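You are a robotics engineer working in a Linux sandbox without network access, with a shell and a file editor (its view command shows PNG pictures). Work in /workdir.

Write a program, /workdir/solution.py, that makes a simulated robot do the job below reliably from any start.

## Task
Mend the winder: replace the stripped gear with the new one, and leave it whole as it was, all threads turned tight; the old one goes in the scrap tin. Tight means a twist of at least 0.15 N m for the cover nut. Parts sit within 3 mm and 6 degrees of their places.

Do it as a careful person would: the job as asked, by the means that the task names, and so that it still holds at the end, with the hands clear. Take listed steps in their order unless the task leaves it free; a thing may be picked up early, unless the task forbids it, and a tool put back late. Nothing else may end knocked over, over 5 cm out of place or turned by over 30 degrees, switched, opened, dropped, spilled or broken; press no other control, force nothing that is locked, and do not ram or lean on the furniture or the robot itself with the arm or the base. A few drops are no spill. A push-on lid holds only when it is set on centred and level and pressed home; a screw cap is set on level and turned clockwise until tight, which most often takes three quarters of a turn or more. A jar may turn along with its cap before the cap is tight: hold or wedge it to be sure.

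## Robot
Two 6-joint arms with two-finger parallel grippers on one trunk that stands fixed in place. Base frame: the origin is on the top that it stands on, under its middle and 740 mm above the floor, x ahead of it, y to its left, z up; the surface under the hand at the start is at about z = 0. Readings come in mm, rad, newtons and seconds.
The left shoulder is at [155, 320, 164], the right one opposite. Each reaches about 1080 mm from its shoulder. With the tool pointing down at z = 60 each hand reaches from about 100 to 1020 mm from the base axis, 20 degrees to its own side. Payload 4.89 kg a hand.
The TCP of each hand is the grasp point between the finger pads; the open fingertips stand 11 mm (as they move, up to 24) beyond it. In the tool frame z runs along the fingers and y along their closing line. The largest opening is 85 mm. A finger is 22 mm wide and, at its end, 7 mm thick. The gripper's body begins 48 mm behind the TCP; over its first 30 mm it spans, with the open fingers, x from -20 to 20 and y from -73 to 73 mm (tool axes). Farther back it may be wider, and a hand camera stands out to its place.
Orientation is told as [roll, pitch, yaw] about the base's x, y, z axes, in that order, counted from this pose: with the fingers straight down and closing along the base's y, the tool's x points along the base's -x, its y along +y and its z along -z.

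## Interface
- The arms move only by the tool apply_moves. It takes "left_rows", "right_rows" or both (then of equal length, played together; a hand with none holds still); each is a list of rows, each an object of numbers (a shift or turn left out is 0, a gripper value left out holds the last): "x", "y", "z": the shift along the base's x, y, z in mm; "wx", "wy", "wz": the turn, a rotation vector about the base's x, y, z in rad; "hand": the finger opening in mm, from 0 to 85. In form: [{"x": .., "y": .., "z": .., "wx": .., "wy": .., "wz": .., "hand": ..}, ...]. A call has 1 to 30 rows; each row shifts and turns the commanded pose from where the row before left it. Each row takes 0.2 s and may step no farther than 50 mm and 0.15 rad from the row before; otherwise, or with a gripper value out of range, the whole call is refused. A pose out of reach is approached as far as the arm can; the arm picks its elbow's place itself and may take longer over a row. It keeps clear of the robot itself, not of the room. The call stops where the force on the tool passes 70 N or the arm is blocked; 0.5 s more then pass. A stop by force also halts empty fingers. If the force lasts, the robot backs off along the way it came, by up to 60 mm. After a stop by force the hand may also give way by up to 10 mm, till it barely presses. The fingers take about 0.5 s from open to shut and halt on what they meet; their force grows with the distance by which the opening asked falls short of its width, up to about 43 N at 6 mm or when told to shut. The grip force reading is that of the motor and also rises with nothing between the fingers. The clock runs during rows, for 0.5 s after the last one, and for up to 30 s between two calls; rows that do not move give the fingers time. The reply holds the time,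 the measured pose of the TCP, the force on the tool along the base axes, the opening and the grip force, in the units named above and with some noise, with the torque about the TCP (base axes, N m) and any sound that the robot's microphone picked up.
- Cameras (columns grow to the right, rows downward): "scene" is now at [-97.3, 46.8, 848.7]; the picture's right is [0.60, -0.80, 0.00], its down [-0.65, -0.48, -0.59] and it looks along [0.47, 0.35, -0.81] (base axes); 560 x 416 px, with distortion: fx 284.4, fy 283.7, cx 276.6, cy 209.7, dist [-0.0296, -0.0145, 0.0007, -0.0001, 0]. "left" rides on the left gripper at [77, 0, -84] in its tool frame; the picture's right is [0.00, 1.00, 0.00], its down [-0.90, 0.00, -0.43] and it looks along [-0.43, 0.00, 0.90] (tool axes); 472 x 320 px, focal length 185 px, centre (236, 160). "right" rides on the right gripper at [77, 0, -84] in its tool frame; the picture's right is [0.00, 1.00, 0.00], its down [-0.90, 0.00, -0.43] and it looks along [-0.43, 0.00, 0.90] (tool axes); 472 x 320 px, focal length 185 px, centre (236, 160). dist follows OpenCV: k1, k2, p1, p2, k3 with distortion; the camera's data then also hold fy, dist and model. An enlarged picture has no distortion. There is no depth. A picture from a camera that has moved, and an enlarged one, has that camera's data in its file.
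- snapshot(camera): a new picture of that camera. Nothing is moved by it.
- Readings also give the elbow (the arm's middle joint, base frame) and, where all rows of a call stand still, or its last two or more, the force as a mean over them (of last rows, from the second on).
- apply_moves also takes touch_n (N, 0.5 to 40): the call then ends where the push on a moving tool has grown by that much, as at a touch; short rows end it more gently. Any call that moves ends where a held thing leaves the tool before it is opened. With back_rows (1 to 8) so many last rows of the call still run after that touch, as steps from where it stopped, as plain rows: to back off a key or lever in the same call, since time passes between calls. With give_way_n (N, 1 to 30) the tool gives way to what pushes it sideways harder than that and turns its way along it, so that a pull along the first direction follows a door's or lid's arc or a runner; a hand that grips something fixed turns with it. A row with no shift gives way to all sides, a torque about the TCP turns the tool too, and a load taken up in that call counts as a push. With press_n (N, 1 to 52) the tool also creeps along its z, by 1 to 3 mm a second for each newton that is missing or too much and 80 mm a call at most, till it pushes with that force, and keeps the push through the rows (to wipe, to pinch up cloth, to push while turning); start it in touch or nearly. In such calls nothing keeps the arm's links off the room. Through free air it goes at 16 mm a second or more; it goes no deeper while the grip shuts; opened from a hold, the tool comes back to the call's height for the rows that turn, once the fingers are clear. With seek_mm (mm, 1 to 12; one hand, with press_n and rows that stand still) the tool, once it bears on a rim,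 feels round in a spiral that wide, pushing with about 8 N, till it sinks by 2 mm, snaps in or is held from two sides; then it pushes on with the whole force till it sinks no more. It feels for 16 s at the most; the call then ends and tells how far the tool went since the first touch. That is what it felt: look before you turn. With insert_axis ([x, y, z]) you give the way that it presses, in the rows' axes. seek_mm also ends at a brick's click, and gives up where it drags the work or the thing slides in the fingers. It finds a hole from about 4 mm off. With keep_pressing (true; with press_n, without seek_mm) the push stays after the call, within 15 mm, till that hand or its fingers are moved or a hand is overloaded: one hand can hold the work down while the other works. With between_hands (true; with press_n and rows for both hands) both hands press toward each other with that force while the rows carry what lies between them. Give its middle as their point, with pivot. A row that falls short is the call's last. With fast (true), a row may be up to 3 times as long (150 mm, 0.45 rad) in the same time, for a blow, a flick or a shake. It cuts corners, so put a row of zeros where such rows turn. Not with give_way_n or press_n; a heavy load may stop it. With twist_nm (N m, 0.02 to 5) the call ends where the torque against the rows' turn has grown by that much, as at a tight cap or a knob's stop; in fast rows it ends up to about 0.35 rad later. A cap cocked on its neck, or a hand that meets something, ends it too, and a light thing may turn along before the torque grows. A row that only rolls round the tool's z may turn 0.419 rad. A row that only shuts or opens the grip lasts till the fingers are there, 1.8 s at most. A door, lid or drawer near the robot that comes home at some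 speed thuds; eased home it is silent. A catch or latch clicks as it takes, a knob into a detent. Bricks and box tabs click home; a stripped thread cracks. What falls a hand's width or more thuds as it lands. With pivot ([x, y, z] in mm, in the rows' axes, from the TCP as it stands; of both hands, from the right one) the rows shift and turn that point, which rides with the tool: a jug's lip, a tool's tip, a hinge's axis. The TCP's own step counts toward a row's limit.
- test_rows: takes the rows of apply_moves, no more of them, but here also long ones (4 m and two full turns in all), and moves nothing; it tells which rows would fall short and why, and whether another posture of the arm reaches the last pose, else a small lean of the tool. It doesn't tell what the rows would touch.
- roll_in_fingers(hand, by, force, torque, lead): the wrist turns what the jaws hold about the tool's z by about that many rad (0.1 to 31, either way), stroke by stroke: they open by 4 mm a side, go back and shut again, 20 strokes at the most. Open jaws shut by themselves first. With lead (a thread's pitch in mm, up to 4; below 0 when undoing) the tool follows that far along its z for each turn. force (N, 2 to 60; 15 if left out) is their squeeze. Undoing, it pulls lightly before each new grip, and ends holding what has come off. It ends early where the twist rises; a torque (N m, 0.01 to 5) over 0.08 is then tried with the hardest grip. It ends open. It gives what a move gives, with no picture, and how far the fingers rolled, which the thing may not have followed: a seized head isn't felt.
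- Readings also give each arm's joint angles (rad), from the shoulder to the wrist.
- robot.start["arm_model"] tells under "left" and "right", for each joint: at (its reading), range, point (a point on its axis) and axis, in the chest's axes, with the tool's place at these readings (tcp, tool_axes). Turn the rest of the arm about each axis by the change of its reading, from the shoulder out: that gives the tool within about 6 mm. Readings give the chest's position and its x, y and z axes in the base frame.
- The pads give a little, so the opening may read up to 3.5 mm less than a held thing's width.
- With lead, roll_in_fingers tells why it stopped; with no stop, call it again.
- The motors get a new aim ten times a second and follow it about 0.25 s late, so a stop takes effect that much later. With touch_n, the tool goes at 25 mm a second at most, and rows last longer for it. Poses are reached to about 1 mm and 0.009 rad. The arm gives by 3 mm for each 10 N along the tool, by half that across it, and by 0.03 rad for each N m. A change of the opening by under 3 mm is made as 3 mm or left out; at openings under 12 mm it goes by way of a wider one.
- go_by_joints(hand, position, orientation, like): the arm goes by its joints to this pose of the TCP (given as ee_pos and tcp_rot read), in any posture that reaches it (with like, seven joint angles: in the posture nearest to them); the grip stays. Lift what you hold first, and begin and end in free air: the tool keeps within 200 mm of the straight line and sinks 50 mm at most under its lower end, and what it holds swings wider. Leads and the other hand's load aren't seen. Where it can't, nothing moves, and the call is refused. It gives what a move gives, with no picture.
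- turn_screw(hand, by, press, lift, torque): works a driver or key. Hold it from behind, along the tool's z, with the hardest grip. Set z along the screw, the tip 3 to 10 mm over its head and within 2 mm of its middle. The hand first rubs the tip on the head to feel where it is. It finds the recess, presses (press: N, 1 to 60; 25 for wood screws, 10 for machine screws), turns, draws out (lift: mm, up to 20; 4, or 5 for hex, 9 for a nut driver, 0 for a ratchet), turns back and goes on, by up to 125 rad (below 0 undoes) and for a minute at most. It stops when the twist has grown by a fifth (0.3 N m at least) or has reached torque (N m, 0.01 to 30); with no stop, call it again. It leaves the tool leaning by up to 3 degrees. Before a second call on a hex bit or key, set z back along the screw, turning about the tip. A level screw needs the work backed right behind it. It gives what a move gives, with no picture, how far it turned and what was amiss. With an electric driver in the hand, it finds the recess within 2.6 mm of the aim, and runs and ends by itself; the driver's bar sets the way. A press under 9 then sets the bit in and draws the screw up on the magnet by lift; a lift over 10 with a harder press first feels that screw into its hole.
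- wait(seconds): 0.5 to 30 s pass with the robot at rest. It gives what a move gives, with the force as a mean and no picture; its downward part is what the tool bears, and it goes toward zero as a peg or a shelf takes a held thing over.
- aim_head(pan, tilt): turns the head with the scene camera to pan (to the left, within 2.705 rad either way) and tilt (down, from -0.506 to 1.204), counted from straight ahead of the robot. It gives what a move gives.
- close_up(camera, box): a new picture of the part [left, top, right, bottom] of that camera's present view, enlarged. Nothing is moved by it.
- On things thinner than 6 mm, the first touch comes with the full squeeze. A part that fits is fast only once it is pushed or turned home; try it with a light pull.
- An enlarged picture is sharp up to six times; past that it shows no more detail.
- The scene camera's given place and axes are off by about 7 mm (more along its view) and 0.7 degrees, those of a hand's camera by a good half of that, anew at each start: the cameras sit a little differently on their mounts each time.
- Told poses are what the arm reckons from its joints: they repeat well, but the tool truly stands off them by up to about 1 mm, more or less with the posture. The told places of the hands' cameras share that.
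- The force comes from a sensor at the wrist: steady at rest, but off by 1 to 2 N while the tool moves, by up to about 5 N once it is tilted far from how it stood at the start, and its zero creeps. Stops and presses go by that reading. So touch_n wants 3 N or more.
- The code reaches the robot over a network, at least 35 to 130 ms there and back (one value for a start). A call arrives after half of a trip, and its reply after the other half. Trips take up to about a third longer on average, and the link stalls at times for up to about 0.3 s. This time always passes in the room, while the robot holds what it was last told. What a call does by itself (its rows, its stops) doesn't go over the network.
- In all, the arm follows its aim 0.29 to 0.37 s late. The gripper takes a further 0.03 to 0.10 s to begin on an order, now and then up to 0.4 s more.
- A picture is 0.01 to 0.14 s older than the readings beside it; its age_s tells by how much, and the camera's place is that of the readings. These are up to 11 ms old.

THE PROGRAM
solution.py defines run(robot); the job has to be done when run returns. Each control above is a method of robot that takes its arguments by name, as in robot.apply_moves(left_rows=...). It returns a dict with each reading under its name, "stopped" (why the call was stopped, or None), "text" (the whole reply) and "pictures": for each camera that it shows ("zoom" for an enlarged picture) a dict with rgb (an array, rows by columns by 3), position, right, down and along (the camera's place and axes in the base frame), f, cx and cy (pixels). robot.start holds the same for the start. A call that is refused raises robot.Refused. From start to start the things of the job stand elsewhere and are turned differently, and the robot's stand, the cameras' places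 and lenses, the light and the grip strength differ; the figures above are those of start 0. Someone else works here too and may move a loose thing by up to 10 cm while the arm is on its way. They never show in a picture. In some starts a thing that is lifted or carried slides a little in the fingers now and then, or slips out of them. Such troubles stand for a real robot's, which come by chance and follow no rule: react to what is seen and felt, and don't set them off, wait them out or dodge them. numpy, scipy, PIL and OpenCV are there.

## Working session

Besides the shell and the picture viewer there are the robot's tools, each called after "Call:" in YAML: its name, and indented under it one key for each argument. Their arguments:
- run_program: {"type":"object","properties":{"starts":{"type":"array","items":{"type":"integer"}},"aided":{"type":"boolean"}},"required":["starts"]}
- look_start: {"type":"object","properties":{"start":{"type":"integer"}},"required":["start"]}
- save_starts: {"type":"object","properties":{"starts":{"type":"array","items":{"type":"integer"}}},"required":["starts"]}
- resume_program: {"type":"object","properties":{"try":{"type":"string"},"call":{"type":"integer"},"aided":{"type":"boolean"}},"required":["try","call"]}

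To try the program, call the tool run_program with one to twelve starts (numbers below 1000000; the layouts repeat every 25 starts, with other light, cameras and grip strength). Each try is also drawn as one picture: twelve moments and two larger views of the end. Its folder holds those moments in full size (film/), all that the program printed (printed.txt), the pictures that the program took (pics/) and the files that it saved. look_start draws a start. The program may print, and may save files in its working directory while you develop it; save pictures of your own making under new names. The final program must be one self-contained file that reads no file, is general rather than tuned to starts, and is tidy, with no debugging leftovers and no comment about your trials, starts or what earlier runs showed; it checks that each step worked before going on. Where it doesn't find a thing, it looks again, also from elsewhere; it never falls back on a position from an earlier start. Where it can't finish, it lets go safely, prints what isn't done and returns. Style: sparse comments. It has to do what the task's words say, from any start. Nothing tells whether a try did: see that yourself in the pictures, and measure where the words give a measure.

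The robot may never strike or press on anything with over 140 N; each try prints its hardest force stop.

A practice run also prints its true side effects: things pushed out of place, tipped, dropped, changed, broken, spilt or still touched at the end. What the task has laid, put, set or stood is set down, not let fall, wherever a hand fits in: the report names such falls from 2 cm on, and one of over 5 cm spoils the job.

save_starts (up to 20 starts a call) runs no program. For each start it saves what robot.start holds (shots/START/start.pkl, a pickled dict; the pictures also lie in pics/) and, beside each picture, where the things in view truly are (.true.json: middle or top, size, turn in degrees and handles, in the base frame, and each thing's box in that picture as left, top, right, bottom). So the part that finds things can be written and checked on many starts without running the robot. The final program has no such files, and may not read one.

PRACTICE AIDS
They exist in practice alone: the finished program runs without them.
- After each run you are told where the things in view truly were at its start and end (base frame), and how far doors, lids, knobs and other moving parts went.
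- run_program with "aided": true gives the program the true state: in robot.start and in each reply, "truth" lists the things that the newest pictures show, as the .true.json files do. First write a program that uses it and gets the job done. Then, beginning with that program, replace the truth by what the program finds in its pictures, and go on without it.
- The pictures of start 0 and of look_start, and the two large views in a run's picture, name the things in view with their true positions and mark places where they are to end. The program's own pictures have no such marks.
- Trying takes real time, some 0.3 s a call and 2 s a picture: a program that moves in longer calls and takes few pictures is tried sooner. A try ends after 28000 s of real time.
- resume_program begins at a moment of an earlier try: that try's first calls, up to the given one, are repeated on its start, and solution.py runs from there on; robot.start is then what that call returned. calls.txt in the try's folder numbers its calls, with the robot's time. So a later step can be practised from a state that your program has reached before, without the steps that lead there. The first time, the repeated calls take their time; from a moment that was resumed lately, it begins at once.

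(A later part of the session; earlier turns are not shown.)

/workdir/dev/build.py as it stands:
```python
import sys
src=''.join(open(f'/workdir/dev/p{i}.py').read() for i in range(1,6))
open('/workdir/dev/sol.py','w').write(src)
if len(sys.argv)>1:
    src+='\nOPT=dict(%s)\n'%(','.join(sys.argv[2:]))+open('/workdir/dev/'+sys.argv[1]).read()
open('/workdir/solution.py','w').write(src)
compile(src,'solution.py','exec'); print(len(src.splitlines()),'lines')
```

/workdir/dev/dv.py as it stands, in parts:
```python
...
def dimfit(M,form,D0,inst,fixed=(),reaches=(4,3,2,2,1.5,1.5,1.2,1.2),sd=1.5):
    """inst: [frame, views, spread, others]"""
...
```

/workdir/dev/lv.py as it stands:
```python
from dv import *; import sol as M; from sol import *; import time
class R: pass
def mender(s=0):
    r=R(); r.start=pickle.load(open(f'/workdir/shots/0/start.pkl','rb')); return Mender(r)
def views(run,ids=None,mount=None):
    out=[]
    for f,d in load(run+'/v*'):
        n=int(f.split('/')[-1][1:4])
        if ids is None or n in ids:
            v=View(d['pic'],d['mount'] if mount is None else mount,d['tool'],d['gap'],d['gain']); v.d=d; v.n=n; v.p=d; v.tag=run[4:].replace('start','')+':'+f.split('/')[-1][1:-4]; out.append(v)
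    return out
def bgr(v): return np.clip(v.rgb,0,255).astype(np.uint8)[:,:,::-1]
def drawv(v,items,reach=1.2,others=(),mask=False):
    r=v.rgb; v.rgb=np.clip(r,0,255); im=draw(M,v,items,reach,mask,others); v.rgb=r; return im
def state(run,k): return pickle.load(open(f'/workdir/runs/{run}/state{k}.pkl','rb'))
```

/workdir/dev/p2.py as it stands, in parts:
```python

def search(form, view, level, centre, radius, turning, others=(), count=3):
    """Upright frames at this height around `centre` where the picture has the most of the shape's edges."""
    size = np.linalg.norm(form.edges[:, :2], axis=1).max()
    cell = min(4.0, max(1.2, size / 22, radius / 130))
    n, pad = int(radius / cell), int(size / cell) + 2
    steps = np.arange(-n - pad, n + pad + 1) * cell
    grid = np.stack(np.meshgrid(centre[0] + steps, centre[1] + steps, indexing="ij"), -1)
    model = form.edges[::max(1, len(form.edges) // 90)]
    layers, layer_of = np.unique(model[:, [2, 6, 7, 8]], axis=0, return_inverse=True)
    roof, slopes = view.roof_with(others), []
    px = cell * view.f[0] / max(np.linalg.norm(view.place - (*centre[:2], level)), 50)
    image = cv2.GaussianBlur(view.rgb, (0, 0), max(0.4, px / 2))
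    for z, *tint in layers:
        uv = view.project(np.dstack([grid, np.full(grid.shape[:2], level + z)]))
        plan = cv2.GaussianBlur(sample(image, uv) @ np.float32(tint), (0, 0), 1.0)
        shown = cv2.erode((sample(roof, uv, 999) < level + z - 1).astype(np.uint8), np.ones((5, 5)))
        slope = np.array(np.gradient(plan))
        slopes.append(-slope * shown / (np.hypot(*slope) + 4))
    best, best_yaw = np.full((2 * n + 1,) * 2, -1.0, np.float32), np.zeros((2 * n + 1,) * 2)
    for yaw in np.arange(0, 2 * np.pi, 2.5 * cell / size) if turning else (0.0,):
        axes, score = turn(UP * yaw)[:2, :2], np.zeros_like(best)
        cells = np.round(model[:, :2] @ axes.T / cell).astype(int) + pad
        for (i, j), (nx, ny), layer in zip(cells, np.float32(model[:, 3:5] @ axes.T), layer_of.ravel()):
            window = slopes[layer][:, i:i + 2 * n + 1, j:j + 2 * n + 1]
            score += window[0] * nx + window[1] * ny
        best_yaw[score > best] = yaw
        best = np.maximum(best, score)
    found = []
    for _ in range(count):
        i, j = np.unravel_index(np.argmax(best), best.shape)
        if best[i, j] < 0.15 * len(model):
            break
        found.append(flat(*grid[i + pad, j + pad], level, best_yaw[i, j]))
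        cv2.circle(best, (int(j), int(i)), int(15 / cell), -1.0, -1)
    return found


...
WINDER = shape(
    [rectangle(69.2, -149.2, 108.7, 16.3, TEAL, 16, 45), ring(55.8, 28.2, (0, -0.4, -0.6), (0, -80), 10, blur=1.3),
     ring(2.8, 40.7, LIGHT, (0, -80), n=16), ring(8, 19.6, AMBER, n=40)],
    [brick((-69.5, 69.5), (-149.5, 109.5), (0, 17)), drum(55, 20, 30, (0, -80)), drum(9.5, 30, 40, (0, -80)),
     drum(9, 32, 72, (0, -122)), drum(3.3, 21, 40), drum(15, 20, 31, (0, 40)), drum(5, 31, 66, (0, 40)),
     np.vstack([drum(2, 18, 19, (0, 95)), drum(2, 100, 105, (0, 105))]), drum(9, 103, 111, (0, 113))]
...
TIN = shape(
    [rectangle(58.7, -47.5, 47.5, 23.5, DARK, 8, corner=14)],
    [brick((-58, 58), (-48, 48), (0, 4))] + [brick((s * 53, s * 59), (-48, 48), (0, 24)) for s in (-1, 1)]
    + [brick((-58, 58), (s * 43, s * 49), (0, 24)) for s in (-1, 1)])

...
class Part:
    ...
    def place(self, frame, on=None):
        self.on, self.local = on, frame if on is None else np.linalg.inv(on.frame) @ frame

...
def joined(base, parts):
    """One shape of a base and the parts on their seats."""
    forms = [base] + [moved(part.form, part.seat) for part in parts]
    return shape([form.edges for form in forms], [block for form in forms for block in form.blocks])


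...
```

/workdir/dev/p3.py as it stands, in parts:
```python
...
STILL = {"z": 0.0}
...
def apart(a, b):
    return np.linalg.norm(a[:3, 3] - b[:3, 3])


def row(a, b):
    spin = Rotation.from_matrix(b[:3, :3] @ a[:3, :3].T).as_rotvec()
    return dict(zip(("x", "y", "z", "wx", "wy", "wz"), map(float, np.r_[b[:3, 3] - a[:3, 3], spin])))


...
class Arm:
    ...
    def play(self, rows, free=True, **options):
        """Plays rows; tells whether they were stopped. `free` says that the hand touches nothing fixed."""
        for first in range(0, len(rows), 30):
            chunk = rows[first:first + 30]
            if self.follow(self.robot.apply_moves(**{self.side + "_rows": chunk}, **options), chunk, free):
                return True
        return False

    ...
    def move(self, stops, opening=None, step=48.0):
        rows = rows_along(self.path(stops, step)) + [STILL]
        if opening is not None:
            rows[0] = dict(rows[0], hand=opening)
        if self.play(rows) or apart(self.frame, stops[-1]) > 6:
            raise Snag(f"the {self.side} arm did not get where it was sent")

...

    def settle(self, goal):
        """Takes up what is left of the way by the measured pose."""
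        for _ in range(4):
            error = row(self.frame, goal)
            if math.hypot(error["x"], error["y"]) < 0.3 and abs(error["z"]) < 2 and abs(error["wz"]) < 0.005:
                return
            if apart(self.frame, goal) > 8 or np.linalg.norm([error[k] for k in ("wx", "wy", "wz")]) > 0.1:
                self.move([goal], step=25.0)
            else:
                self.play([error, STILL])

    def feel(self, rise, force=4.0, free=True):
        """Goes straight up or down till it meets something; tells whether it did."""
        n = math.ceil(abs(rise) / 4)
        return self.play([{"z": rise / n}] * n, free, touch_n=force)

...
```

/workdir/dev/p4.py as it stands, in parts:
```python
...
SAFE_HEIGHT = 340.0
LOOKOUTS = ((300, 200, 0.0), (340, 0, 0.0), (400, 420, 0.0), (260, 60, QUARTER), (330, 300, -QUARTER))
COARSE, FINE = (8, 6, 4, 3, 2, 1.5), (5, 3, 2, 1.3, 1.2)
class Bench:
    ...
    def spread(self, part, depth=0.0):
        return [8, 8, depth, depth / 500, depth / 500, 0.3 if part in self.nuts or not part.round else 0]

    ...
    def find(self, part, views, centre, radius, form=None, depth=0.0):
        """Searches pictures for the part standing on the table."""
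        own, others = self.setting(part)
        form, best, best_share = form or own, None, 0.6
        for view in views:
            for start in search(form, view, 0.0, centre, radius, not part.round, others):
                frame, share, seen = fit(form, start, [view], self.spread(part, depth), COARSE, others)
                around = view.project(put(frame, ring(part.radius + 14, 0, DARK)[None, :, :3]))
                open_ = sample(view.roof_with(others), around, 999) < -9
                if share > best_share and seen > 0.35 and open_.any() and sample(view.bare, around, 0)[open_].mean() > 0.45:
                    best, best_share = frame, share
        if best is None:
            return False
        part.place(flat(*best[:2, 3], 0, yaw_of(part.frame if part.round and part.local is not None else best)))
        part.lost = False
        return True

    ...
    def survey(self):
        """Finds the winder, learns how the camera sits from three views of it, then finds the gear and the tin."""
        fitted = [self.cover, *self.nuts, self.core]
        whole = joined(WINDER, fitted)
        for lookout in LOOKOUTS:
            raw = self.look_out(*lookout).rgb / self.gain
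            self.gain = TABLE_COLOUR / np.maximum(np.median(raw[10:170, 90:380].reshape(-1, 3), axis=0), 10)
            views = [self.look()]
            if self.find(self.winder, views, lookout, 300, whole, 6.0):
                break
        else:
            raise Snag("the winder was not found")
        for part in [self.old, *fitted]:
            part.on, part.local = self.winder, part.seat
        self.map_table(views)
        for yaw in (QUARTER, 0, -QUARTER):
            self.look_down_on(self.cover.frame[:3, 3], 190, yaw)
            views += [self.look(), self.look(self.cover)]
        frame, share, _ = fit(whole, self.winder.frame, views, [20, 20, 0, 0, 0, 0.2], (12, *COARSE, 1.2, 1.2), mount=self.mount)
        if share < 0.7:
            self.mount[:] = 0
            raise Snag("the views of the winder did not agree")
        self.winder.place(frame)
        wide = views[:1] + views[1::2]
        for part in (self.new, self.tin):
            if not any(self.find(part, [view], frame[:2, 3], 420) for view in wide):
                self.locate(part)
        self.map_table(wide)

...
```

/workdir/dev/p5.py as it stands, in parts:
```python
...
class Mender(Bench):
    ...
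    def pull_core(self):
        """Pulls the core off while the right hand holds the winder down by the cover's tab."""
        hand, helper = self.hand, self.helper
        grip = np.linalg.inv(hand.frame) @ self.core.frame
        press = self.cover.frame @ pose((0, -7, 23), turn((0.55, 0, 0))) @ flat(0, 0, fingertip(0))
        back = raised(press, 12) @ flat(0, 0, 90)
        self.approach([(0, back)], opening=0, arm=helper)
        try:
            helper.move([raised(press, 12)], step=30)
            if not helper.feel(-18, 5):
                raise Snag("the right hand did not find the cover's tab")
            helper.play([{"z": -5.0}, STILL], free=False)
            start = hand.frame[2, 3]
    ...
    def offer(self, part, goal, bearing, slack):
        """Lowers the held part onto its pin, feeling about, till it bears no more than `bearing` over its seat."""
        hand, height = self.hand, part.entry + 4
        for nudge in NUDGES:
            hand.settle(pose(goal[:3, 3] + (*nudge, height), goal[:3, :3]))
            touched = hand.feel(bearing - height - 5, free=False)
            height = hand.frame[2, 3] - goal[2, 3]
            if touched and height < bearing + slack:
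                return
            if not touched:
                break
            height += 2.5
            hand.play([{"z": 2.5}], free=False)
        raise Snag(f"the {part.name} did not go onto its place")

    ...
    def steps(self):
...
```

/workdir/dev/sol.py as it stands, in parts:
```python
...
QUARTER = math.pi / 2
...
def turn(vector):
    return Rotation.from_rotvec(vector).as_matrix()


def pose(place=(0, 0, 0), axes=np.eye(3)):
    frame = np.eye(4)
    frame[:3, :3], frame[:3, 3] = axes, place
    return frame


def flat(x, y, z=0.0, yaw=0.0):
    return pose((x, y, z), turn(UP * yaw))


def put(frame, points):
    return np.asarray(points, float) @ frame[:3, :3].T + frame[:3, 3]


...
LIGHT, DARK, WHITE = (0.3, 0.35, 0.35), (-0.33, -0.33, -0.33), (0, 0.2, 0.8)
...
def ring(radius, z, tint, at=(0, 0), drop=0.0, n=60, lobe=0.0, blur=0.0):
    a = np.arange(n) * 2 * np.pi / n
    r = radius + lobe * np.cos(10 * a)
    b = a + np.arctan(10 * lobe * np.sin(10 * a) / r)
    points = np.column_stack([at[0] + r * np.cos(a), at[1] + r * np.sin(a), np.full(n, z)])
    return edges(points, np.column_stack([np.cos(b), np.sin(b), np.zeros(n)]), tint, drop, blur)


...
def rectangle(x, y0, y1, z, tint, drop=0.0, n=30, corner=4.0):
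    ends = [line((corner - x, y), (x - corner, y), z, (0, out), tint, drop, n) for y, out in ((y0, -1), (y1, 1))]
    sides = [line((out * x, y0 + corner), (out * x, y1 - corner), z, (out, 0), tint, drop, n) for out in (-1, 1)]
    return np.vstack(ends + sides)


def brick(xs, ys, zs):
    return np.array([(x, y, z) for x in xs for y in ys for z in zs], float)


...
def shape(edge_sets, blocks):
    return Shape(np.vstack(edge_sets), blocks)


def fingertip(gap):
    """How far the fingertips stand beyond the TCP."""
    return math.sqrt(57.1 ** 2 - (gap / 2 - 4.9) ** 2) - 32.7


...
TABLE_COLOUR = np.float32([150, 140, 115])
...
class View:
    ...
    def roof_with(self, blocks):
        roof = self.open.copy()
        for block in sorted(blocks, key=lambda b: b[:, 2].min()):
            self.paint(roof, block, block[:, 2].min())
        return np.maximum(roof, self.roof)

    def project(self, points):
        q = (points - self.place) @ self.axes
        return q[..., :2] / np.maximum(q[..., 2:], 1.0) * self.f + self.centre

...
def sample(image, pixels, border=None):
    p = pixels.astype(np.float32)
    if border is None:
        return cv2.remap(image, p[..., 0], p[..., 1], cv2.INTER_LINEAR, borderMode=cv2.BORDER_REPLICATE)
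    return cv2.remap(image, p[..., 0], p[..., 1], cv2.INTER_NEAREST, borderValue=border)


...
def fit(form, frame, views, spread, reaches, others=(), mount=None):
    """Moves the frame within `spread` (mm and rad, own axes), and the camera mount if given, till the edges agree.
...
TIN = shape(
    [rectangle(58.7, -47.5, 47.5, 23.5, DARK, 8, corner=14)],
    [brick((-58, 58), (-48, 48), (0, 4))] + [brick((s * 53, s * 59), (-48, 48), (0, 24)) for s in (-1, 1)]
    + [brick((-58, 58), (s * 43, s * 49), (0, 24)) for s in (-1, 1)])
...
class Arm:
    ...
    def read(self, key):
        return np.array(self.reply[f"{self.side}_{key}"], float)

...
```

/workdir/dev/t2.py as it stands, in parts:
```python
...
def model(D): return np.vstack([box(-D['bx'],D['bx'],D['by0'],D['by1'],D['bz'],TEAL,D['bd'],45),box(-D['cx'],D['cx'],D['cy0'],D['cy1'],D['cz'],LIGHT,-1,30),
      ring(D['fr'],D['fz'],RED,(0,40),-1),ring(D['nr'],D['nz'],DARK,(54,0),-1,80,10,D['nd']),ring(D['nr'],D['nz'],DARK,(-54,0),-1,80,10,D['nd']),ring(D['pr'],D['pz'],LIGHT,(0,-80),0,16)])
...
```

View /workdir/pics/a.png

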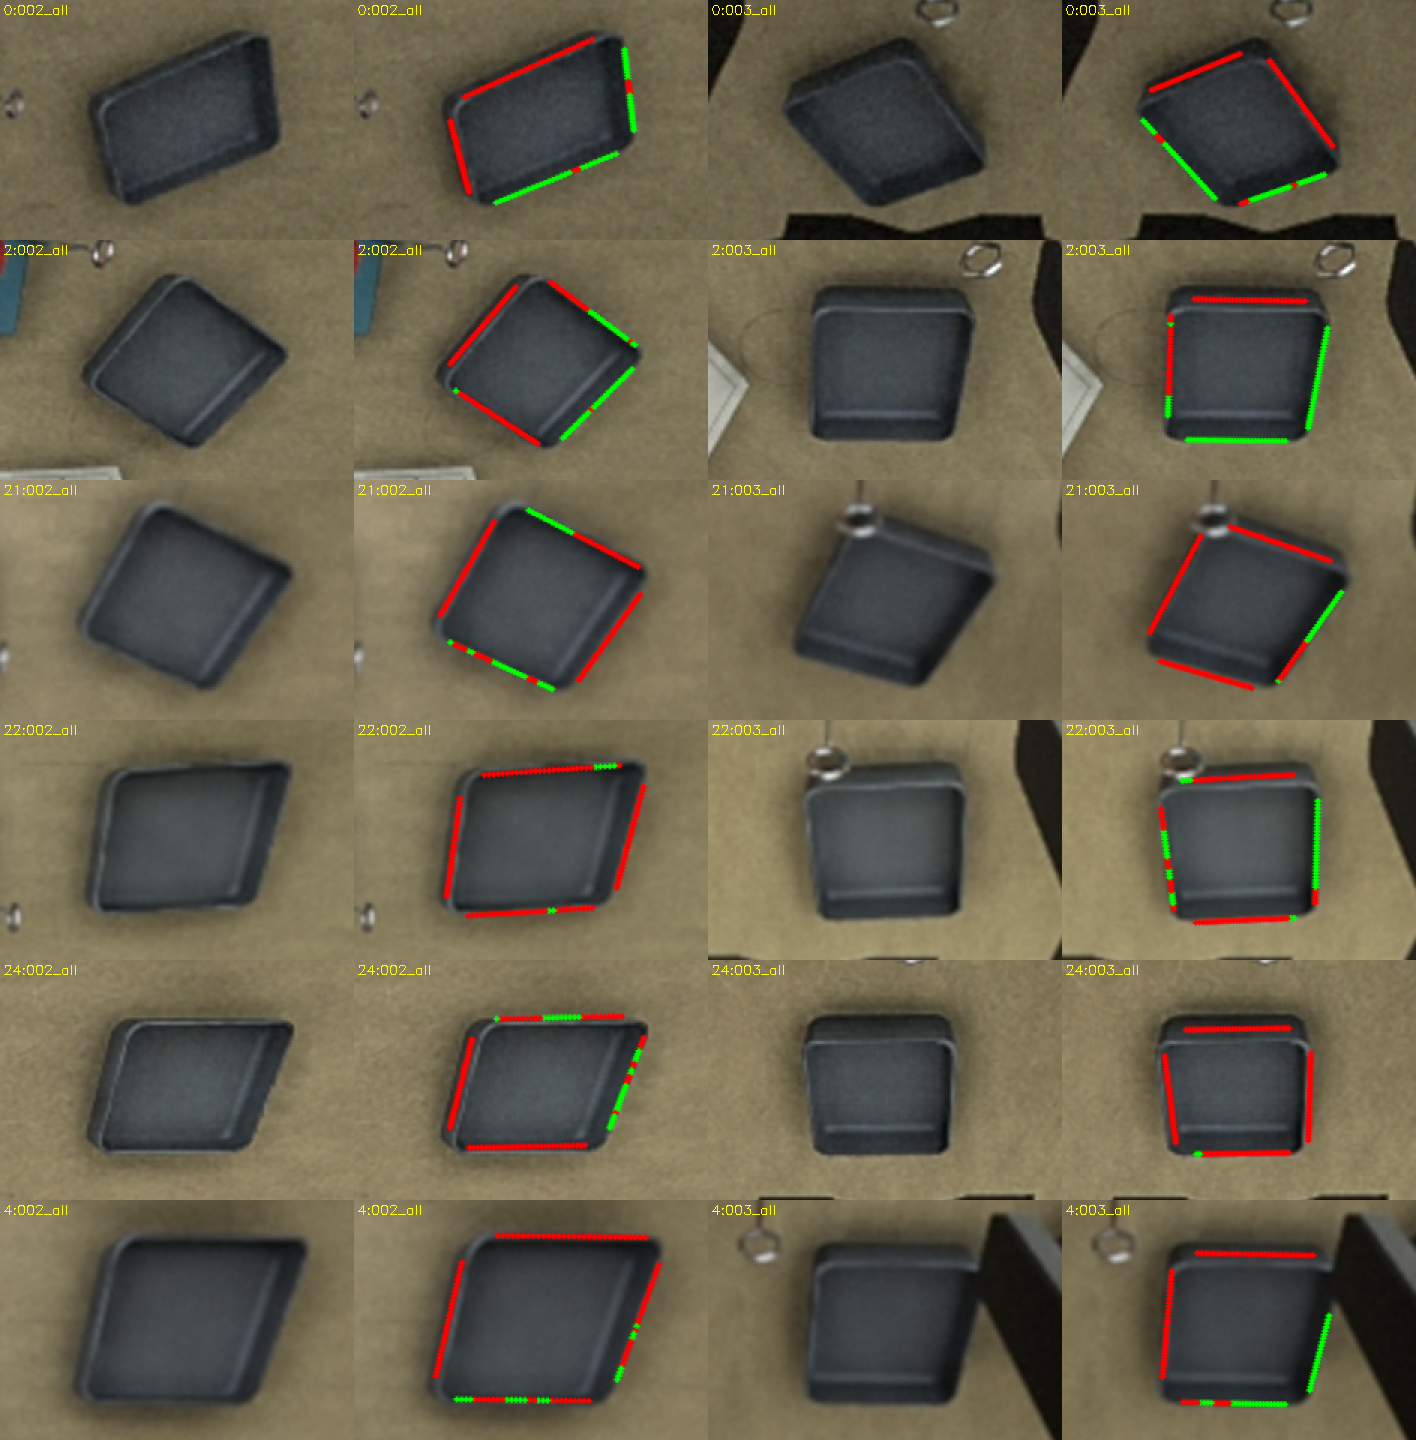

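```bash
cd /workdir/dev && cat > t10.py <<'E'
from lv import *
inst=[]
for s in (0,2,21,22,24,4):
    run=f'014_start{s}'; st=state(run,1); V=views(run,(2,3,5,7),st['mount'])
    t=[x for v in views(run) for x in v.d['truth'] if x['name']=='scrap tin'][0]
    c=t.get('centre',t.get('top')); f=flat(c[0],c[1],0,np.radians(t['yaw']))
    inst.append([f,V,[5,5,0,0,0,.05],[]])
form=lambda D: shape([rectangle(D['x'],-D['y'],D['y'],D['h'],DARK,D['d'],corner=14)],TIN.blocks)
D=dimfit(M,form,dict(x=57,y=47,h=24,d=22),inst,reaches=(5,4,3,3,2,2,2),sd=3)
F=form(D)
for f,V,_,_ in inst:
    print([tuple(np.round(fit(F,f,[v],[8,8,0,0,0,.3],COARSE)[1:],2).tolist()) for v in V])
E
python3 t10.py
```

```text
{'x': 56.92, 'y': 46.87, 'h': 25.55, 'd': 23.03} med 0.41 found 0.66
[(0.93, 1.0), (0.91, 1.0), (0.98, 0.72), (0.0, 0.0)]
[(0.83, 1.0), (0.77, 1.0), (0.91, 1.0), (0.0, 0.0)]
[(0.83, 1.0), (0.9, 1.0), (0.67, 0.72), (0.0, 0.0)]
[(0.93, 1.0), (0.9, 1.0), (0.97, 0.65), (0.0, 0.0)]
[(0.78, 1.0), (0.91, 1.0), (0.86, 0.53), (0.0, 0.0)]
[(0.93, 1.0), (0.73, 0.94), (0.93, 0.45), (0.0, 0.0)]
```

```bash
cd /workdir/dev && python3 - <<'E'
s=open('p2.py').read()
s=s.replace('''    [rectangle(58.7, -47.5, 47.5, 23.5, DARK, 8, corner=14)],
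    [brick((-58, 58), (-48, 48), (0, 4))] + [brick((s * 53, s * 59), (-48, 48), (0, 24)) for s in (-1, 1)]
    + [brick((-58, 58), (s * 43, s * 49), (0, 24)) for s in (-1, 1)])''','''    [rectangle(57, -47, 47, 25, DARK, 23, corner=14)],
    [brick((-57, 57), (-47, 47), (0, 4))] + [brick((s * 52, s * 57), (-47, 47), (3, 25)) for s in (-1, 1)]
    + [brick((-57, 57), (s * 42, s * 47), (3, 25)) for s in (-1, 1)])''')
open('p2.py','w').write(s)
E
python3 build.py >/dev/null; cat > t11.py <<'E'
from lv import *
m=mender(); whole=joined(WINDER,[m.cover,*m.nuts,m.core])
for part,name in ((m.tin,'scrap tin'),(m.new,'gear')):
  T=[];Fa=[]
  for s in (0,2,21,22,24,4):
    run=f'014_start{s}'; st=state(run,1); V=[v for v in views(run,range(2,14),st['mount']) if v.tag.endswith('all')]
    t=[x for v in views(run) for x in v.d['truth'] if x['name']==name][0]; c=np.array(t.get('centre',t.get('top')))
    others=[put(st['parts'][0][1],b) for b in whole.blocks]
    for v in V:
        form=part.form
        for start in search(form,v,0.,(300,200),420,not part.round,others):
            f,sh,seen=fit(form,start,[v],m.spread(part),COARSE,others)
            e=form.edges; inside=v.project(put(f,e[None,:,:3]*(.7,.7,1)))
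            con=np.median(np.sum((sample(v.rgb,inside)[0]-TABLE_COLOUR)*e[:,6:9],1))
            around = v.project(put(f, ring(part.radius + 14, 0, DARK)[None, :, :3])); op=sample(v.roof_with(others),around,999)<-9
            ba=sample(v.bare,around,0)[op].mean() if op.any() else 0
            (T if np.linalg.norm(f[:2,3]-c[:2])<8 else Fa).append((sh,seen,con,ba,np.linalg.norm(f[:2,3]-c[:2])))
  T=np.array(T);Fa=np.array(Fa); print(name,'true',len(T)); print(T[np.argsort(T[:,0])][:8]); print(T.min(0)); print('false'); print(Fa[np.argsort(-Fa[:,0])][:10])
E
python3 t11.py
```

```text
scrap tin true 14
[[ 0.68  1.   69.12  1.    1.25]
 [ 0.73  0.94 82.59  0.62  0.51]
 [ 0.77  1.   72.84  1.    4.12]
 [ 0.77  1.   71.42  0.79  0.59]
 [ 0.79  1.   68.33  0.92  4.43]
 [ 0.81  1.   69.22  1.    3.03]
 [ 0.83  1.   65.58  1.    3.68]
 [ 0.84  1.   67.72  0.93  0.8 ]]
[ 0.68  0.94 57.61  0.62  0.51]
false
[[  0.71   0.93  70.33   0.66  34.39]
 [  0.71   1.    78.19   0.53 513.87]
 [  0.68   1.    80.58   0.83  14.59]
 [  0.62   1.    80.23   0.47 456.38]
 [  0.62   1.    77.11   0.45 455.91]
 [  0.61   0.93  57.32   0.93  12.9 ]
 [  0.58   0.75  64.56   0.4  517.04]
 [  0.57   0.87  80.34   0.36 455.76]
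 [  0.56   1.    67.04   0.35 449.96]
 [  0.55   1.    77.47   0.95  12.71]]
gear true 23
[[ 0.49  0.91 88.65  1.    1.54]
 [ 0.49  0.9  60.33  1.    0.88]
 [ 0.5   1.   80.41  1.    3.24]
 [ 0.51  0.9  66.26  1.    2.63]
 [ 0.51  0.93 70.64  1.    1.84]
 [ 0.54  0.91 63.45  1.    3.29]
 [ 0.55  0.89 70.06  1.    1.15]
 [ 0.55  0.99 75.27  1.    1.5 ]]
[ 0.49  0.86 49.1   1.    0.77]
false
[[  0.5    0.89   4.97   0.35 175.41]
 [  0.48   0.86  71.07   0.28 440.9 ]
 [  0.48   0.74  37.85   0.52 418.98]
 [  0.44   0.76  38.6    0.5  418.23]
 [  0.43   0.88  60.93   0.35 481.6 ]
 [  0.41   0.88  51.29   0.37 434.73]
 [  0.4    0.72  45.38   0.45 421.84]
 [  0.39   0.93  50.29   0.   522.11]
 [  0.39   0.88  54.48   0.3  492.58]
 [  0.39   0.83  58.99   0.1  232.37]]
```

```bash
cd /workdir/dev && python3 - <<'E'
s=open('p2.py').read()
a=s.index("    layers, layer_of"); b=s.index("    best, best_yaw")
s=s[:a]+'''    layers, layer_of = np.unique(model[:, [2, 9, 6, 7, 8]], axis=0, return_inverse=True)
    roof, toward = view.roof_with(others), np.moveaxis(view.place[:2] - grid, 2, 0)
    px = cell * view.f[0] / max(np.linalg.norm(view.place - (*centre[:2], level)), 50)
    image = cv2.GaussianBlur(view.rgb, (0, 0), max(0.4, px / 2))
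    by_table = 0.5 + 0.5 * np.float32(cv2.dilate(view.bare, np.ones((7, 7))))

    def normals(z, tint, side):
        uv = view.project(np.dstack([grid, np.full(grid.shape[:2], level + z)]))
        plan = cv2.GaussianBlur(sample(image, uv) @ np.float32(tint), (0, 0), 1.0)
        shown = cv2.erode((sample(roof, uv, 999) < level + z - 1).astype(np.uint8), np.ones((5, 5)))
        slope = -np.array(np.gradient(plan))
        return slope * shown * sample(by_table, uv) * (side * np.sum(slope * toward, 0) > 0) / (np.hypot(*slope) + 4)

    slopes = [normals(z, tint, -1) + (drop >= 0) * normals(z - drop, tint, 1) for z, drop, *tint in layers]
'''+s[b:]
s=s.replace('''    found = []
    for _ in range(count):''','''    best[np.hypot(*np.meshgrid(steps[pad:-pad], steps[pad:-pad])) > radius] = -1
    found = []
    for _ in range(count):''')
s=s.replace("others=(), count=3)","others=(), count=4)").replace("< 0.15 * len(model)","< 0.12 * len(model)")
open('p2.py','w').write(s)
s=open('p4.py').read()
a=s.index("        form, best, best_share = form or own"); b=s.index("        if best is None:")
s=s[:a]+'''        form, best, best_mark = form or own, None, 0.5
        for view in views:
            for start in search(form, view, 0.0, centre, radius, not part.round, others):
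                frame, share, seen = fit(form, start, [view], self.spread(part, depth), COARSE, others)
                around = view.project(put(frame, ring(part.radius + 14, 0, DARK)[None, :, :3]))
                shown = sample(view.roof_with(others), around, 999) < -9
                mark = share - 0.5 * np.sum(shown & (sample(view.bare, around, 0) == 0)) / max(shown.sum(), 1)
                if mark > best_mark and seen > 0.35:
                    best, best_mark = frame, mark
'''+s[b:]
s=s.replace("if not any(self.find(part, [view], frame[:2, 3], 420) for view in wide):","if not self.find(part, wide, frame[:2, 3], 420):")
s=s.replace("LOOKOUTS = ((300, 200, 0.0), (340, 0, 0.0), (400, 420, 0.0), (260, 60, QUARTER), (330, 300, -QUARTER))","LOOKOUTS = ((300, 200, 0.0), (260, 60, QUARTER), (340, 0, 0.0), (400, 420, 0.0), (330, 300, -QUARTER))")
open('p4.py','w').write(s)
s=open('p3.py').read()
a=s.index("    def settle("); b=s.index("    def feel(")
s=s[:a]+'''    def settle(self, goal, within=0.9):
        """Takes up what is left of the way by the measured pose."""
        for _ in range(3):
            error = row(self.frame, goal)
            askew = np.linalg.norm([error[k] for k in ("wx", "wy", "wz")])
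            if apart(self.frame, goal) > 8 or askew > 0.1:
                self.move([goal], step=25.0)
            elif askew > 0.014:
                self.play([error, STILL])
            elif math.hypot(error["x"], error["y"]) > within or abs(error["z"]) > 2:
                self.play([{k: error[k] for k in "xyz"}, STILL])
            else:
                return

'''+s[b:]
open('p3.py','w').write(s)
s=open('p5.py').read()
s=s.replace("pose((0, -7, 23), turn((0.55, 0, 0))) @ flat(0, 0, fingertip(0))","pose((0, -4, 27), turn((0.72, 0, 0))) @ flat(0, 0, fingertip(0))")
s=s.replace("hand.settle(pose(goal[:3, 3] + (*nudge, height), goal[:3, :3]))","hand.settle(pose(goal[:3, 3] + (*nudge, height), goal[:3, :3]), 0.4)")
open('p5.py','w').write(s)
E
python3 build.py tail.py; python3 t11.py; python3 t6.py | grep -v park
```

```text
1239 lines
scrap tin true 26
[[ 0.67  1.   69.12  1.    1.26]
 [ 0.69  1.   67.32  1.    7.52]
 [ 0.7   1.   72.54  1.    7.55]
 [ 0.71  1.   62.81  0.92  6.69]
 [ 0.73  0.95 82.63  0.62  0.71]
 [ 0.73  0.94 82.64  0.62  0.33]
 [ 0.76  1.   61.38  1.    2.08]
 [ 0.77  1.   71.49  0.79  0.61]]
[ 0.67  0.92 57.67  0.62  0.33]
false
[[  0.82   0.5   68.82   0.94  21.31]
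 [  0.78   1.    74.79   0.91  13.95]
 [  0.78   0.89  77.47   0.98   9.38]
 [  0.77   1.    77.63   0.25 471.22]
 [  0.76   0.45  63.23   0.93  12.73]
 [  0.72   1.    76.66   0.25 470.85]
 [  0.7    0.91  82.03   0.92  11.2 ]
 [  0.69   1.    71.14   0.82  15.95]
 [  0.68   1.    63.09   0.83  14.82]
 [  0.68   1.    73.43   0.92  14.8 ]]
gear true 23
[[ 0.44  0.88 66.06  1.    2.82]
 [ 0.49  0.91 88.54  1.    1.57]
 [ 0.49  0.9  60.33  1.    0.88]
 [ 0.5   1.   80.41  1.    3.24]
 [ 0.51  0.93 70.64  1.    1.84]
 [ 0.54  0.91 63.45  1.    3.29]
 [ 0.55  0.89 70.61  1.    1.51]
 [ 0.55  0.99 75.27  1.    1.5 ]]
[ 0.44  0.86 49.1   1.    0.77]
false
[[  0.5    0.89   4.97   0.35 175.41]
 [  0.49   0.86  20.76   0.4  132.75]
 [  0.48   0.86  71.07   0.28 440.9 ]
 [  0.48   0.74  37.85   0.52 418.98]
 [  0.44   0.88  67.92   0.33 492.03]
 [  0.44   0.76  38.6    0.5  418.23]
 [  0.43   0.86  69.24   0.32 491.03]
 [  0.42   0.86  71.24   0.32 414.58]
 [  0.41   0.87  17.33   0.37 468.67]
 [  0.41   0.87  55.28   0.3  450.48]]
True [310.89 247.8    0.  ] 0.8438174724578857
  [310.17 249.86   0.  ] 0.13276122448517327 0.9428651059085842 [ 4.04  1.38 -5.86] 0.5973825454711914
  True [364.07  34.5    0.  ] 0.1825268268585205
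  True [344.26 540.99   0.  ] 0.5891239643096924
  table 5376 0.09914207458496094
True [312.82 201.3    0.  ] 0.714118242263794
  [310.27 199.95   0.  ] 0.16390110343285977 0.9343575418994413 [-0.48 -1.77 -7.99] 0.48212242126464844
  True [454.24 129.01   0.  ] 0.19281840324401855
  True [314.51 505.5    0.  ] 0.586606502532959
  table 4552 0.09244322776794434
True [261.58 249.3    0.  ] 0.863663911819458
  [260.33 249.76   0.  ] -0.08974272916556185 0.9457320520067835 [-2.56 -2.16 -2.27] 0.6248843669891357
  True [388.64 175.26   0.  ] 0.1850121021270752
  True [354.98 491.83   0.  ] 0.573775053024292
  table 6241 0.08845329284667969
True [307.03 211.42   0.  ] 0.5801916122436523
  [310.11 199.77   0.  ] 0.01340493449973861 0.944998575092619 [-4.71  1.28  1.55] 0.4256625175476074
  True [148.59 104.51   0.  ] 0.17488551139831543
  True [229.23 448.83   0.  ] 0.5397193431854248
  table 4989 0.09014201164245605
1656 0.03082895278930664
[np.float64(0.7987618582076952), np.float64(1.7044802526952125), np.float64(6.758435651322136), np.float64(15.049559950164003), 20, 20, 20, 20] 0.012542247772216797
```

Call:
run_program:
  starts: [0,2,4,21,22,24]
  aided: true

```text
start 0: the program ran to its end; ended at 344 s after 350 calls; force stops 0; side effects: none; picture: runs/015_start0/film.png
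truly, at the start (base frame, mm): crank wheel middle [310.0, 170.0, 46.0], turned -90.0 degrees; spindle pinion middle [310.0, 290.0, 43.0], turned -90.0 degrees; gear middle [363.0, 36.0, 11.0], turned 36.0 degrees; gear cover middle [310.0, 267.0, 55.0], turned -90.0 degrees; cover nut middle [256.0, 250.0, 58.0], turned -90.0 degrees; cover nut middle [364.0, 250.0, 58.0], turned -90.0 degrees; winding core middle [310.0, 290.0, 91.0], turned -90.0 degrees; stripped gear middle [310.0, 250.0, 31.0], turned -90.0 degrees; scrap tin top [346.0, 542.0, 4.0], turned -62.0 degrees; leaflet middle [632.0, 275.0, 133.0], turned -92.0 degrees; ball winder middle [310.0, 235.0, 55.0], turned -90.0 degrees; scrap tin middle [346.0, 542.0, 12.0], turned -62.0 degrees; practice yarn middle [690.0, 600.0, 44.0], turned -76.0 degrees; spares box middle [690.0, 790.0, 60.0], turned -86.0 degrees
truly, at the end (base frame, mm): crank wheel middle [310.0, 170.0, 46.0], turned -90.0 degrees; spindle pinion middle [309.0, 290.0, 43.0], turned -90.0 degrees; gear middle [363.0, 36.0, 11.0], turned 36.0 degrees; gear cover middle [210.0, -32.0, 12.0], turned -90.0 degrees; cover nut middle [447.0, 330.0, 10.0], turned 102.0 degrees; cover nut middle [449.0, 250.0, 10.0], turned 106.0 degrees; winding core middle [129.0, 130.0, 39.0], turned -90.0 degrees; stripped gear middle [309.0, 250.0, 31.0], turned -90.0 degrees; scrap tin top [346.0, 542.0, 4.0], turned -62.0 degrees; ball winder middle [309.0, 235.0, 55.0], turned -90.0 degrees; scrap tin middle [346.0, 542.0, 12.0], turned -62.0 degrees; leaflet middle [632.0, 275.0, 133.0], turned -92.0 degrees; spares box middle [690.0, -320.0, 60.0], turned -93.0 degrees
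Setback: the stripped gear did not stay put.
Setback: the stripped gear did not stay put.
Setback: the stripped gear did not stay put.
Setback: the stripped gear did not stay put.
Setback: the stripped gear did not stay put.
Setback: the stripped gear did not stay put.
Stopped, because the stripped gear did not stay put. Not done: put the old gear in the tin; fit the new gear; put the cover on; tighten the first nut; tighten the second nut; push the core on.
t 343.8 real 1394 tests 77 views 114

start 2: the program ran to its end; ended at 736 s after 533 calls; force stops 0; side effects: none; picture: runs/015_start2/film.png
truly, at the start (base frame, mm): crank wheel middle [260.0, 170.0, 46.0], turned -90.0 degrees; gear middle [387.0, 176.0, 11.0], turned -85.0 degrees; gear cover middle [260.0, 267.0, 55.0], turned -90.0 degrees; cover nut middle [206.0, 250.0, 58.0], turned -90.0 degrees; cover nut middle [314.0, 250.0, 58.0], turned -90.0 degrees; winding core middle [260.0, 290.0, 91.0], turned -90.0 degrees; stripped gear middle [260.0, 250.0, 31.0], turned -90.0 degrees; scrap tin top [355.0, 493.0, 4.0], turned -121.0 degrees; scrap tin middle [355.0, 493.0, 12.0], turned -121.0 degrees; leaflet middle [553.0, 263.0, 133.0], turned -88.0 degrees; ball winder middle [260.0, 235.0, 55.0], turned -90.0 degrees; practice yarn middle [640.0, 600.0, 44.0], turned -76.0 degrees
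truly, at the end (base frame, mm): crank wheel middle [259.0, 170.0, 46.0], turned -90.0 degrees; spindle pinion middle [259.0, 290.0, 43.0], turned -90.0 degrees; gear middle [259.0, 250.0, 31.0], turned -128.0 degrees; gear cover middle [260.0, 268.0, 54.0], turned -90.0 degrees; cover nut middle [205.0, 250.0, 58.0], turned -94.0 degrees; cover nut middle [313.0, 250.0, 58.0], turned 45.0 degrees; winding core middle [259.0, 290.0, 91.0], turned -90.0 degrees; stripped gear middle [355.0, 493.0, 15.0], turned -45.0 degrees; ball winder middle [259.0, 236.0, 55.0], turned -90.0 degrees; scrap tin middle [355.0, 493.0, 12.0], turned -121.0 degrees; leaflet middle [553.0, 263.0, 133.0], turned -88.0 degrees; spares box middle [640.0, -320.0, 60.0], turned -93.0 degrees
Setback: the left arm did not get where it was sent.
Setback: the core did not go onto its place.
Setback: the core did not go onto its place.
Setback: the left arm did not get where it was sent.
Setback: the core did not go onto its place.
Setback: the left arm did not get where it was sent.
Stopped, because the left arm did not get where it was sent. Not done: push the core on.
t 735.8 real 3570 tests 80 views 78

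start 4: the program ran to its end; ended at 520 s after 332 calls; force stops 0; side effects: winder core is still touched; picture: runs/015_start4/film.png
truly, at the start (base frame, mm): crank wheel middle [310.0, 120.0, 46.0], turned -90.0 degrees; gear middle [149.0, 106.0, 11.0], turned -179.0 degrees; gear cover middle [310.0, 217.0, 55.0], turned -90.0 degrees; cover nut middle [256.0, 200.0, 58.0], turned -90.0 degrees; cover nut middle [364.0, 200.0, 58.0], turned -90.0 degrees; winding core middle [310.0, 240.0, 91.0], turned -90.0 degrees; stripped gear middle [310.0, 200.0, 31.0], turned -90.0 degrees; scrap tin top [228.0, 450.0, 4.0], turned -91.0 degrees; leaflet middle [628.0, 140.0, 133.0], turned -84.0 degrees; ball winder middle [310.0, 185.0, 55.0], turned -90.0 degrees; scrap tin middle [228.0, 450.0, 12.0], turned -91.0 degrees; practice yarn middle [690.0, 550.0, 44.0], turned -76.0 degrees
truly, at the end (base frame, mm): crank wheel middle [310.0, 120.0, 46.0], turned -90.0 degrees; spindle pinion middle [309.0, 240.0, 43.0], turned -90.0 degrees; gear middle [309.0, 200.0, 31.0], turned -179.0 degrees; gear cover middle [310.0, 217.0, 54.0], turned -90.0 degrees; cover nut middle [255.0, 200.0, 58.0], turned 51.0 degrees; cover nut middle [363.0, 200.0, 58.0], turned 72.0 degrees; winding core middle [430.0, 420.0, 258.0], turned -90.0 degrees; scrap tin middle [228.0, 450.0, 12.0], turned -91.0 degrees; practice yarn middle [690.0, 550.0, 44.0], turned -76.0 degrees; ball winder middle [309.0, 185.0, 55.0], turned -90.0 degrees; leaflet middle [628.0, 140.0, 133.0], turned -84.0 degrees; spares box middle [690.0, -370.0, 60.0], turned -93.0 degrees
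Setback: no clear way was found.
Setback: no clear way was found.
Setback: no clear way was found.
Setback: no clear way was found.
Setback: no clear way was found.
Setback: no clear way was found.
Stopped, because no clear way was found. Not done: push the core on.
t 519.8 real 2338 tests 37 views 57

start 21: the program ran to its end; ended at 370 s after 363 calls; force stops 0; side effects: none; picture: runs/015_start21/film.png
truly, at the start (base frame, mm): crank wheel middle [310.0, 70.0, 46.0], turned -90.0 degrees; spindle pinion middle [310.0, 190.0, 43.0], turned -90.0 degrees; gear middle [105.0, 27.0, 11.0], turned 99.0 degrees; gear cover middle [310.0, 168.0, 55.0], turned -90.0 degrees; cover nut middle [256.0, 150.0, 58.0], turned -90.0 degrees; cover nut middle [364.0, 150.0, 58.0], turned -90.0 degrees; winding core middle [310.0, 190.0, 91.0], turned -90.0 degrees; stripped gear middle [310.0, 150.0, 31.0], turned -90.0 degrees; scrap tin top [292.0, 409.0, 4.0], turned -113.0 degrees; leaflet middle [576.0, 190.0, 133.0], turned -76.0 degrees; ball winder middle [310.0, 135.0, 55.0], turned -90.0 degrees; scrap tin middle [292.0, 409.0, 12.0], turned -113.0 degrees; practice yarn middle [690.0, 500.0, 44.0], turned -76.0 degrees; spares box middle [690.0, 690.0, 60.0], turned -86.0 degrees
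truly, at the end (base frame, mm): crank wheel middle [310.0, 70.0, 46.0], turned -90.0 degrees; spindle pinion middle [310.0, 190.0, 43.0], turned -90.0 degrees; gear middle [105.0, 27.0, 11.0], turned 99.0 degrees; gear cover middle [309.0, -133.0, 12.0], turned -90.0 degrees; cover nut middle [189.0, -50.0, 10.0], turned 54.0 degrees; cover nut middle [450.0, 50.0, 10.0], turned 61.0 degrees; winding core middle [151.0, 129.0, 39.0], turned -90.0 degrees; stripped gear middle [310.0, 150.0, 31.0], turned -90.0 degrees; scrap tin top [292.0, 409.0, 4.0], turned -113.0 degrees; ball winder middle [310.0, 135.0, 55.0], turned -90.0 degrees; leaflet middle [576.0, 190.0, 133.0], turned -76.0 degrees; scrap tin middle [292.0, 409.0, 12.0], turned -113.0 degrees; spares box middle [690.0, -420.0, 60.0], turned -93.0 degrees
Setback: the stripped gear did not stay put.
Setback: the stripped gear did not stay put.
Setback: the stripped gear did not stay put.
Setback: the stripped gear did not stay put.
Setback: the stripped gear did not stay put.
Setback: the stripped gear did not stay put.
Stopped, because the stripped gear did not stay put. Not done: put the old gear in the tin; fit the new gear; put the cover on; tighten the first nut; tighten the second nut; push the core on.
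t 370.1 real 1545 tests 77 views 118

start 22: the program ran to its end; ended at 349 s after 350 calls; force stops 0; side effects: none; picture: runs/015_start22/film.png
truly, at the start (base frame, mm): crank wheel middle [310.0, 120.0, 46.0], turned -90.0 degrees; spindle pinion middle [310.0, 240.0, 43.0], turned -90.0 degrees; gear middle [457.0, 154.0, 11.0], turned -12.0 degrees; gear cover middle [310.0, 217.0, 55.0], turned -90.0 degrees; cover nut middle [256.0, 200.0, 58.0], turned -90.0 degrees; cover nut middle [364.0, 200.0, 58.0], turned -90.0 degrees; winding core middle [310.0, 240.0, 91.0], turned -90.0 degrees; stripped gear middle [310.0, 200.0, 31.0], turned -90.0 degrees; scrap tin top [275.0, 458.0, 4.0], turned -86.0 degrees; leaflet middle [627.0, 81.0, 133.0], turned -93.0 degrees; scrap tin middle [275.0, 458.0, 12.0], turned -86.0 degrees; ball winder middle [310.0, 185.0, 55.0], turned -90.0 degrees; practice yarn middle [690.0, 550.0, 44.0], turned -76.0 degrees
truly, at the end (base frame, mm): crank wheel middle [310.0, 120.0, 46.0], turned -90.0 degrees; spindle pinion middle [310.0, 240.0, 43.0], turned -90.0 degrees; gear middle [457.0, 154.0, 11.0], turned -12.0 degrees; gear cover middle [309.0, -82.0, 12.0], turned -90.0 degrees; cover nut middle [167.0, 141.0, 10.0], turned 63.0 degrees; cover nut middle [447.0, 241.0, 10.0], turned 107.0 degrees; winding core middle [448.0, 419.0, 39.0], turned -90.0 degrees; stripped gear middle [310.0, 200.0, 31.0], turned -90.0 degrees; scrap tin top [275.0, 458.0, 4.0], turned -86.0 degrees; ball winder middle [310.0, 185.0, 55.0], turned -90.0 degrees; scrap tin middle [275.0, 458.0, 12.0], turned -86.0 degrees; leaflet middle [627.0, 81.0, 133.0], turned -93.0 degrees; spares box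 middle [690.0, -370.0, 60.0], turned -93.0 degrees
Setback: the stripped gear did not stay put.
Setback: the stripped gear did not stay put.
Setback: the stripped gear did not stay put.
Setback: the stripped gear did not stay put.
Setback: the stripped gear did not stay put.
Setback: the stripped gear did not stay put.
Stopped, because the stripped gear did not stay put. Not done: put the old gear in the tin; fit the new gear; put the cover on; tighten the first nut; tighten the second nut; push the core on.
t 348.4 real 1371 tests 77 views 114

start 24: the program ran to its end; ended at 342 s after 355 calls; force stops 0; side effects: none; picture: runs/015_start24/film.png
truly, at the start (base frame, mm): crank wheel middle [310.0, 120.0, 46.0], turned -90.0 degrees; spindle pinion middle [310.0, 240.0, 43.0], turned -90.0 degrees; gear middle [82.0, 195.0, 11.0], turned -124.0 degrees; gear cover middle [310.0, 218.0, 55.0], turned -90.0 degrees; cover nut middle [256.0, 200.0, 58.0], turned -90.0 degrees; cover nut middle [364.0, 200.0, 58.0], turned -90.0 degrees; winding core middle [310.0, 240.0, 91.0], turned -90.0 degrees; stripped gear middle [310.0, 200.0, 31.0], turned -90.0 degrees; scrap tin top [326.0, 523.0, 4.0], turned -89.0 degrees; scrap tin middle [326.0, 523.0, 12.0], turned -89.0 degrees; ball winder middle [310.0, 185.0, 55.0], turned -90.0 degrees; practice yarn middle [690.0, 550.0, 44.0], turned -76.0 degrees; leaflet middle [635.0, 214.0, 133.0], turned -89.0 degrees; spares box middle [690.0, 740.0, 60.0], turned -86.0 degrees
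truly, at the end (base frame, mm): crank wheel middle [310.0, 121.0, 46.0], turned -90.0 degrees; spindle pinion middle [310.0, 241.0, 43.0], turned -90.0 degrees; gear middle [82.0, 195.0, 11.0], turned -124.0 degrees; gear cover middle [311.0, -81.0, 12.0], turned -91.0 degrees; cover nut middle [169.0, 144.0, 10.0], turned 63.0 degrees; cover nut middle [450.0, 202.0, 10.0], turned 106.0 degrees; winding core middle [451.0, 380.0, 39.0], turned -90.0 degrees; stripped gear middle [310.0, 201.0, 31.0], turned -90.0 degrees; scrap tin top [326.0, 523.0, 4.0], turned -89.0 degrees; ball winder middle [310.0, 186.0, 55.0], turned -90.0 degrees; scrap tin middle [326.0, 523.0, 12.0], turned -89.0 degrees; leaflet middle [635.0, 214.0, 133.0], turned -89.0 degrees; spares box middle [690.0, -370.0, 60.0], turned -93.0 degrees
Setback: the stripped gear did not stay put.
Setback: the stripped gear did not stay put.
Setback: the stripped gear did not stay put.
Setback: the stripped gear did not stay put.
Setback: the stripped gear did not stay put.
Setback: the stripped gear did not stay put.
Stopped, because the stripped gear did not stay put. Not done: put the old gear in the tin; fit the new gear; put the cover on; tighten the first nut; tighten the second nut; push the core on.
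t 342.3 real 1477 tests 77 views 115
```

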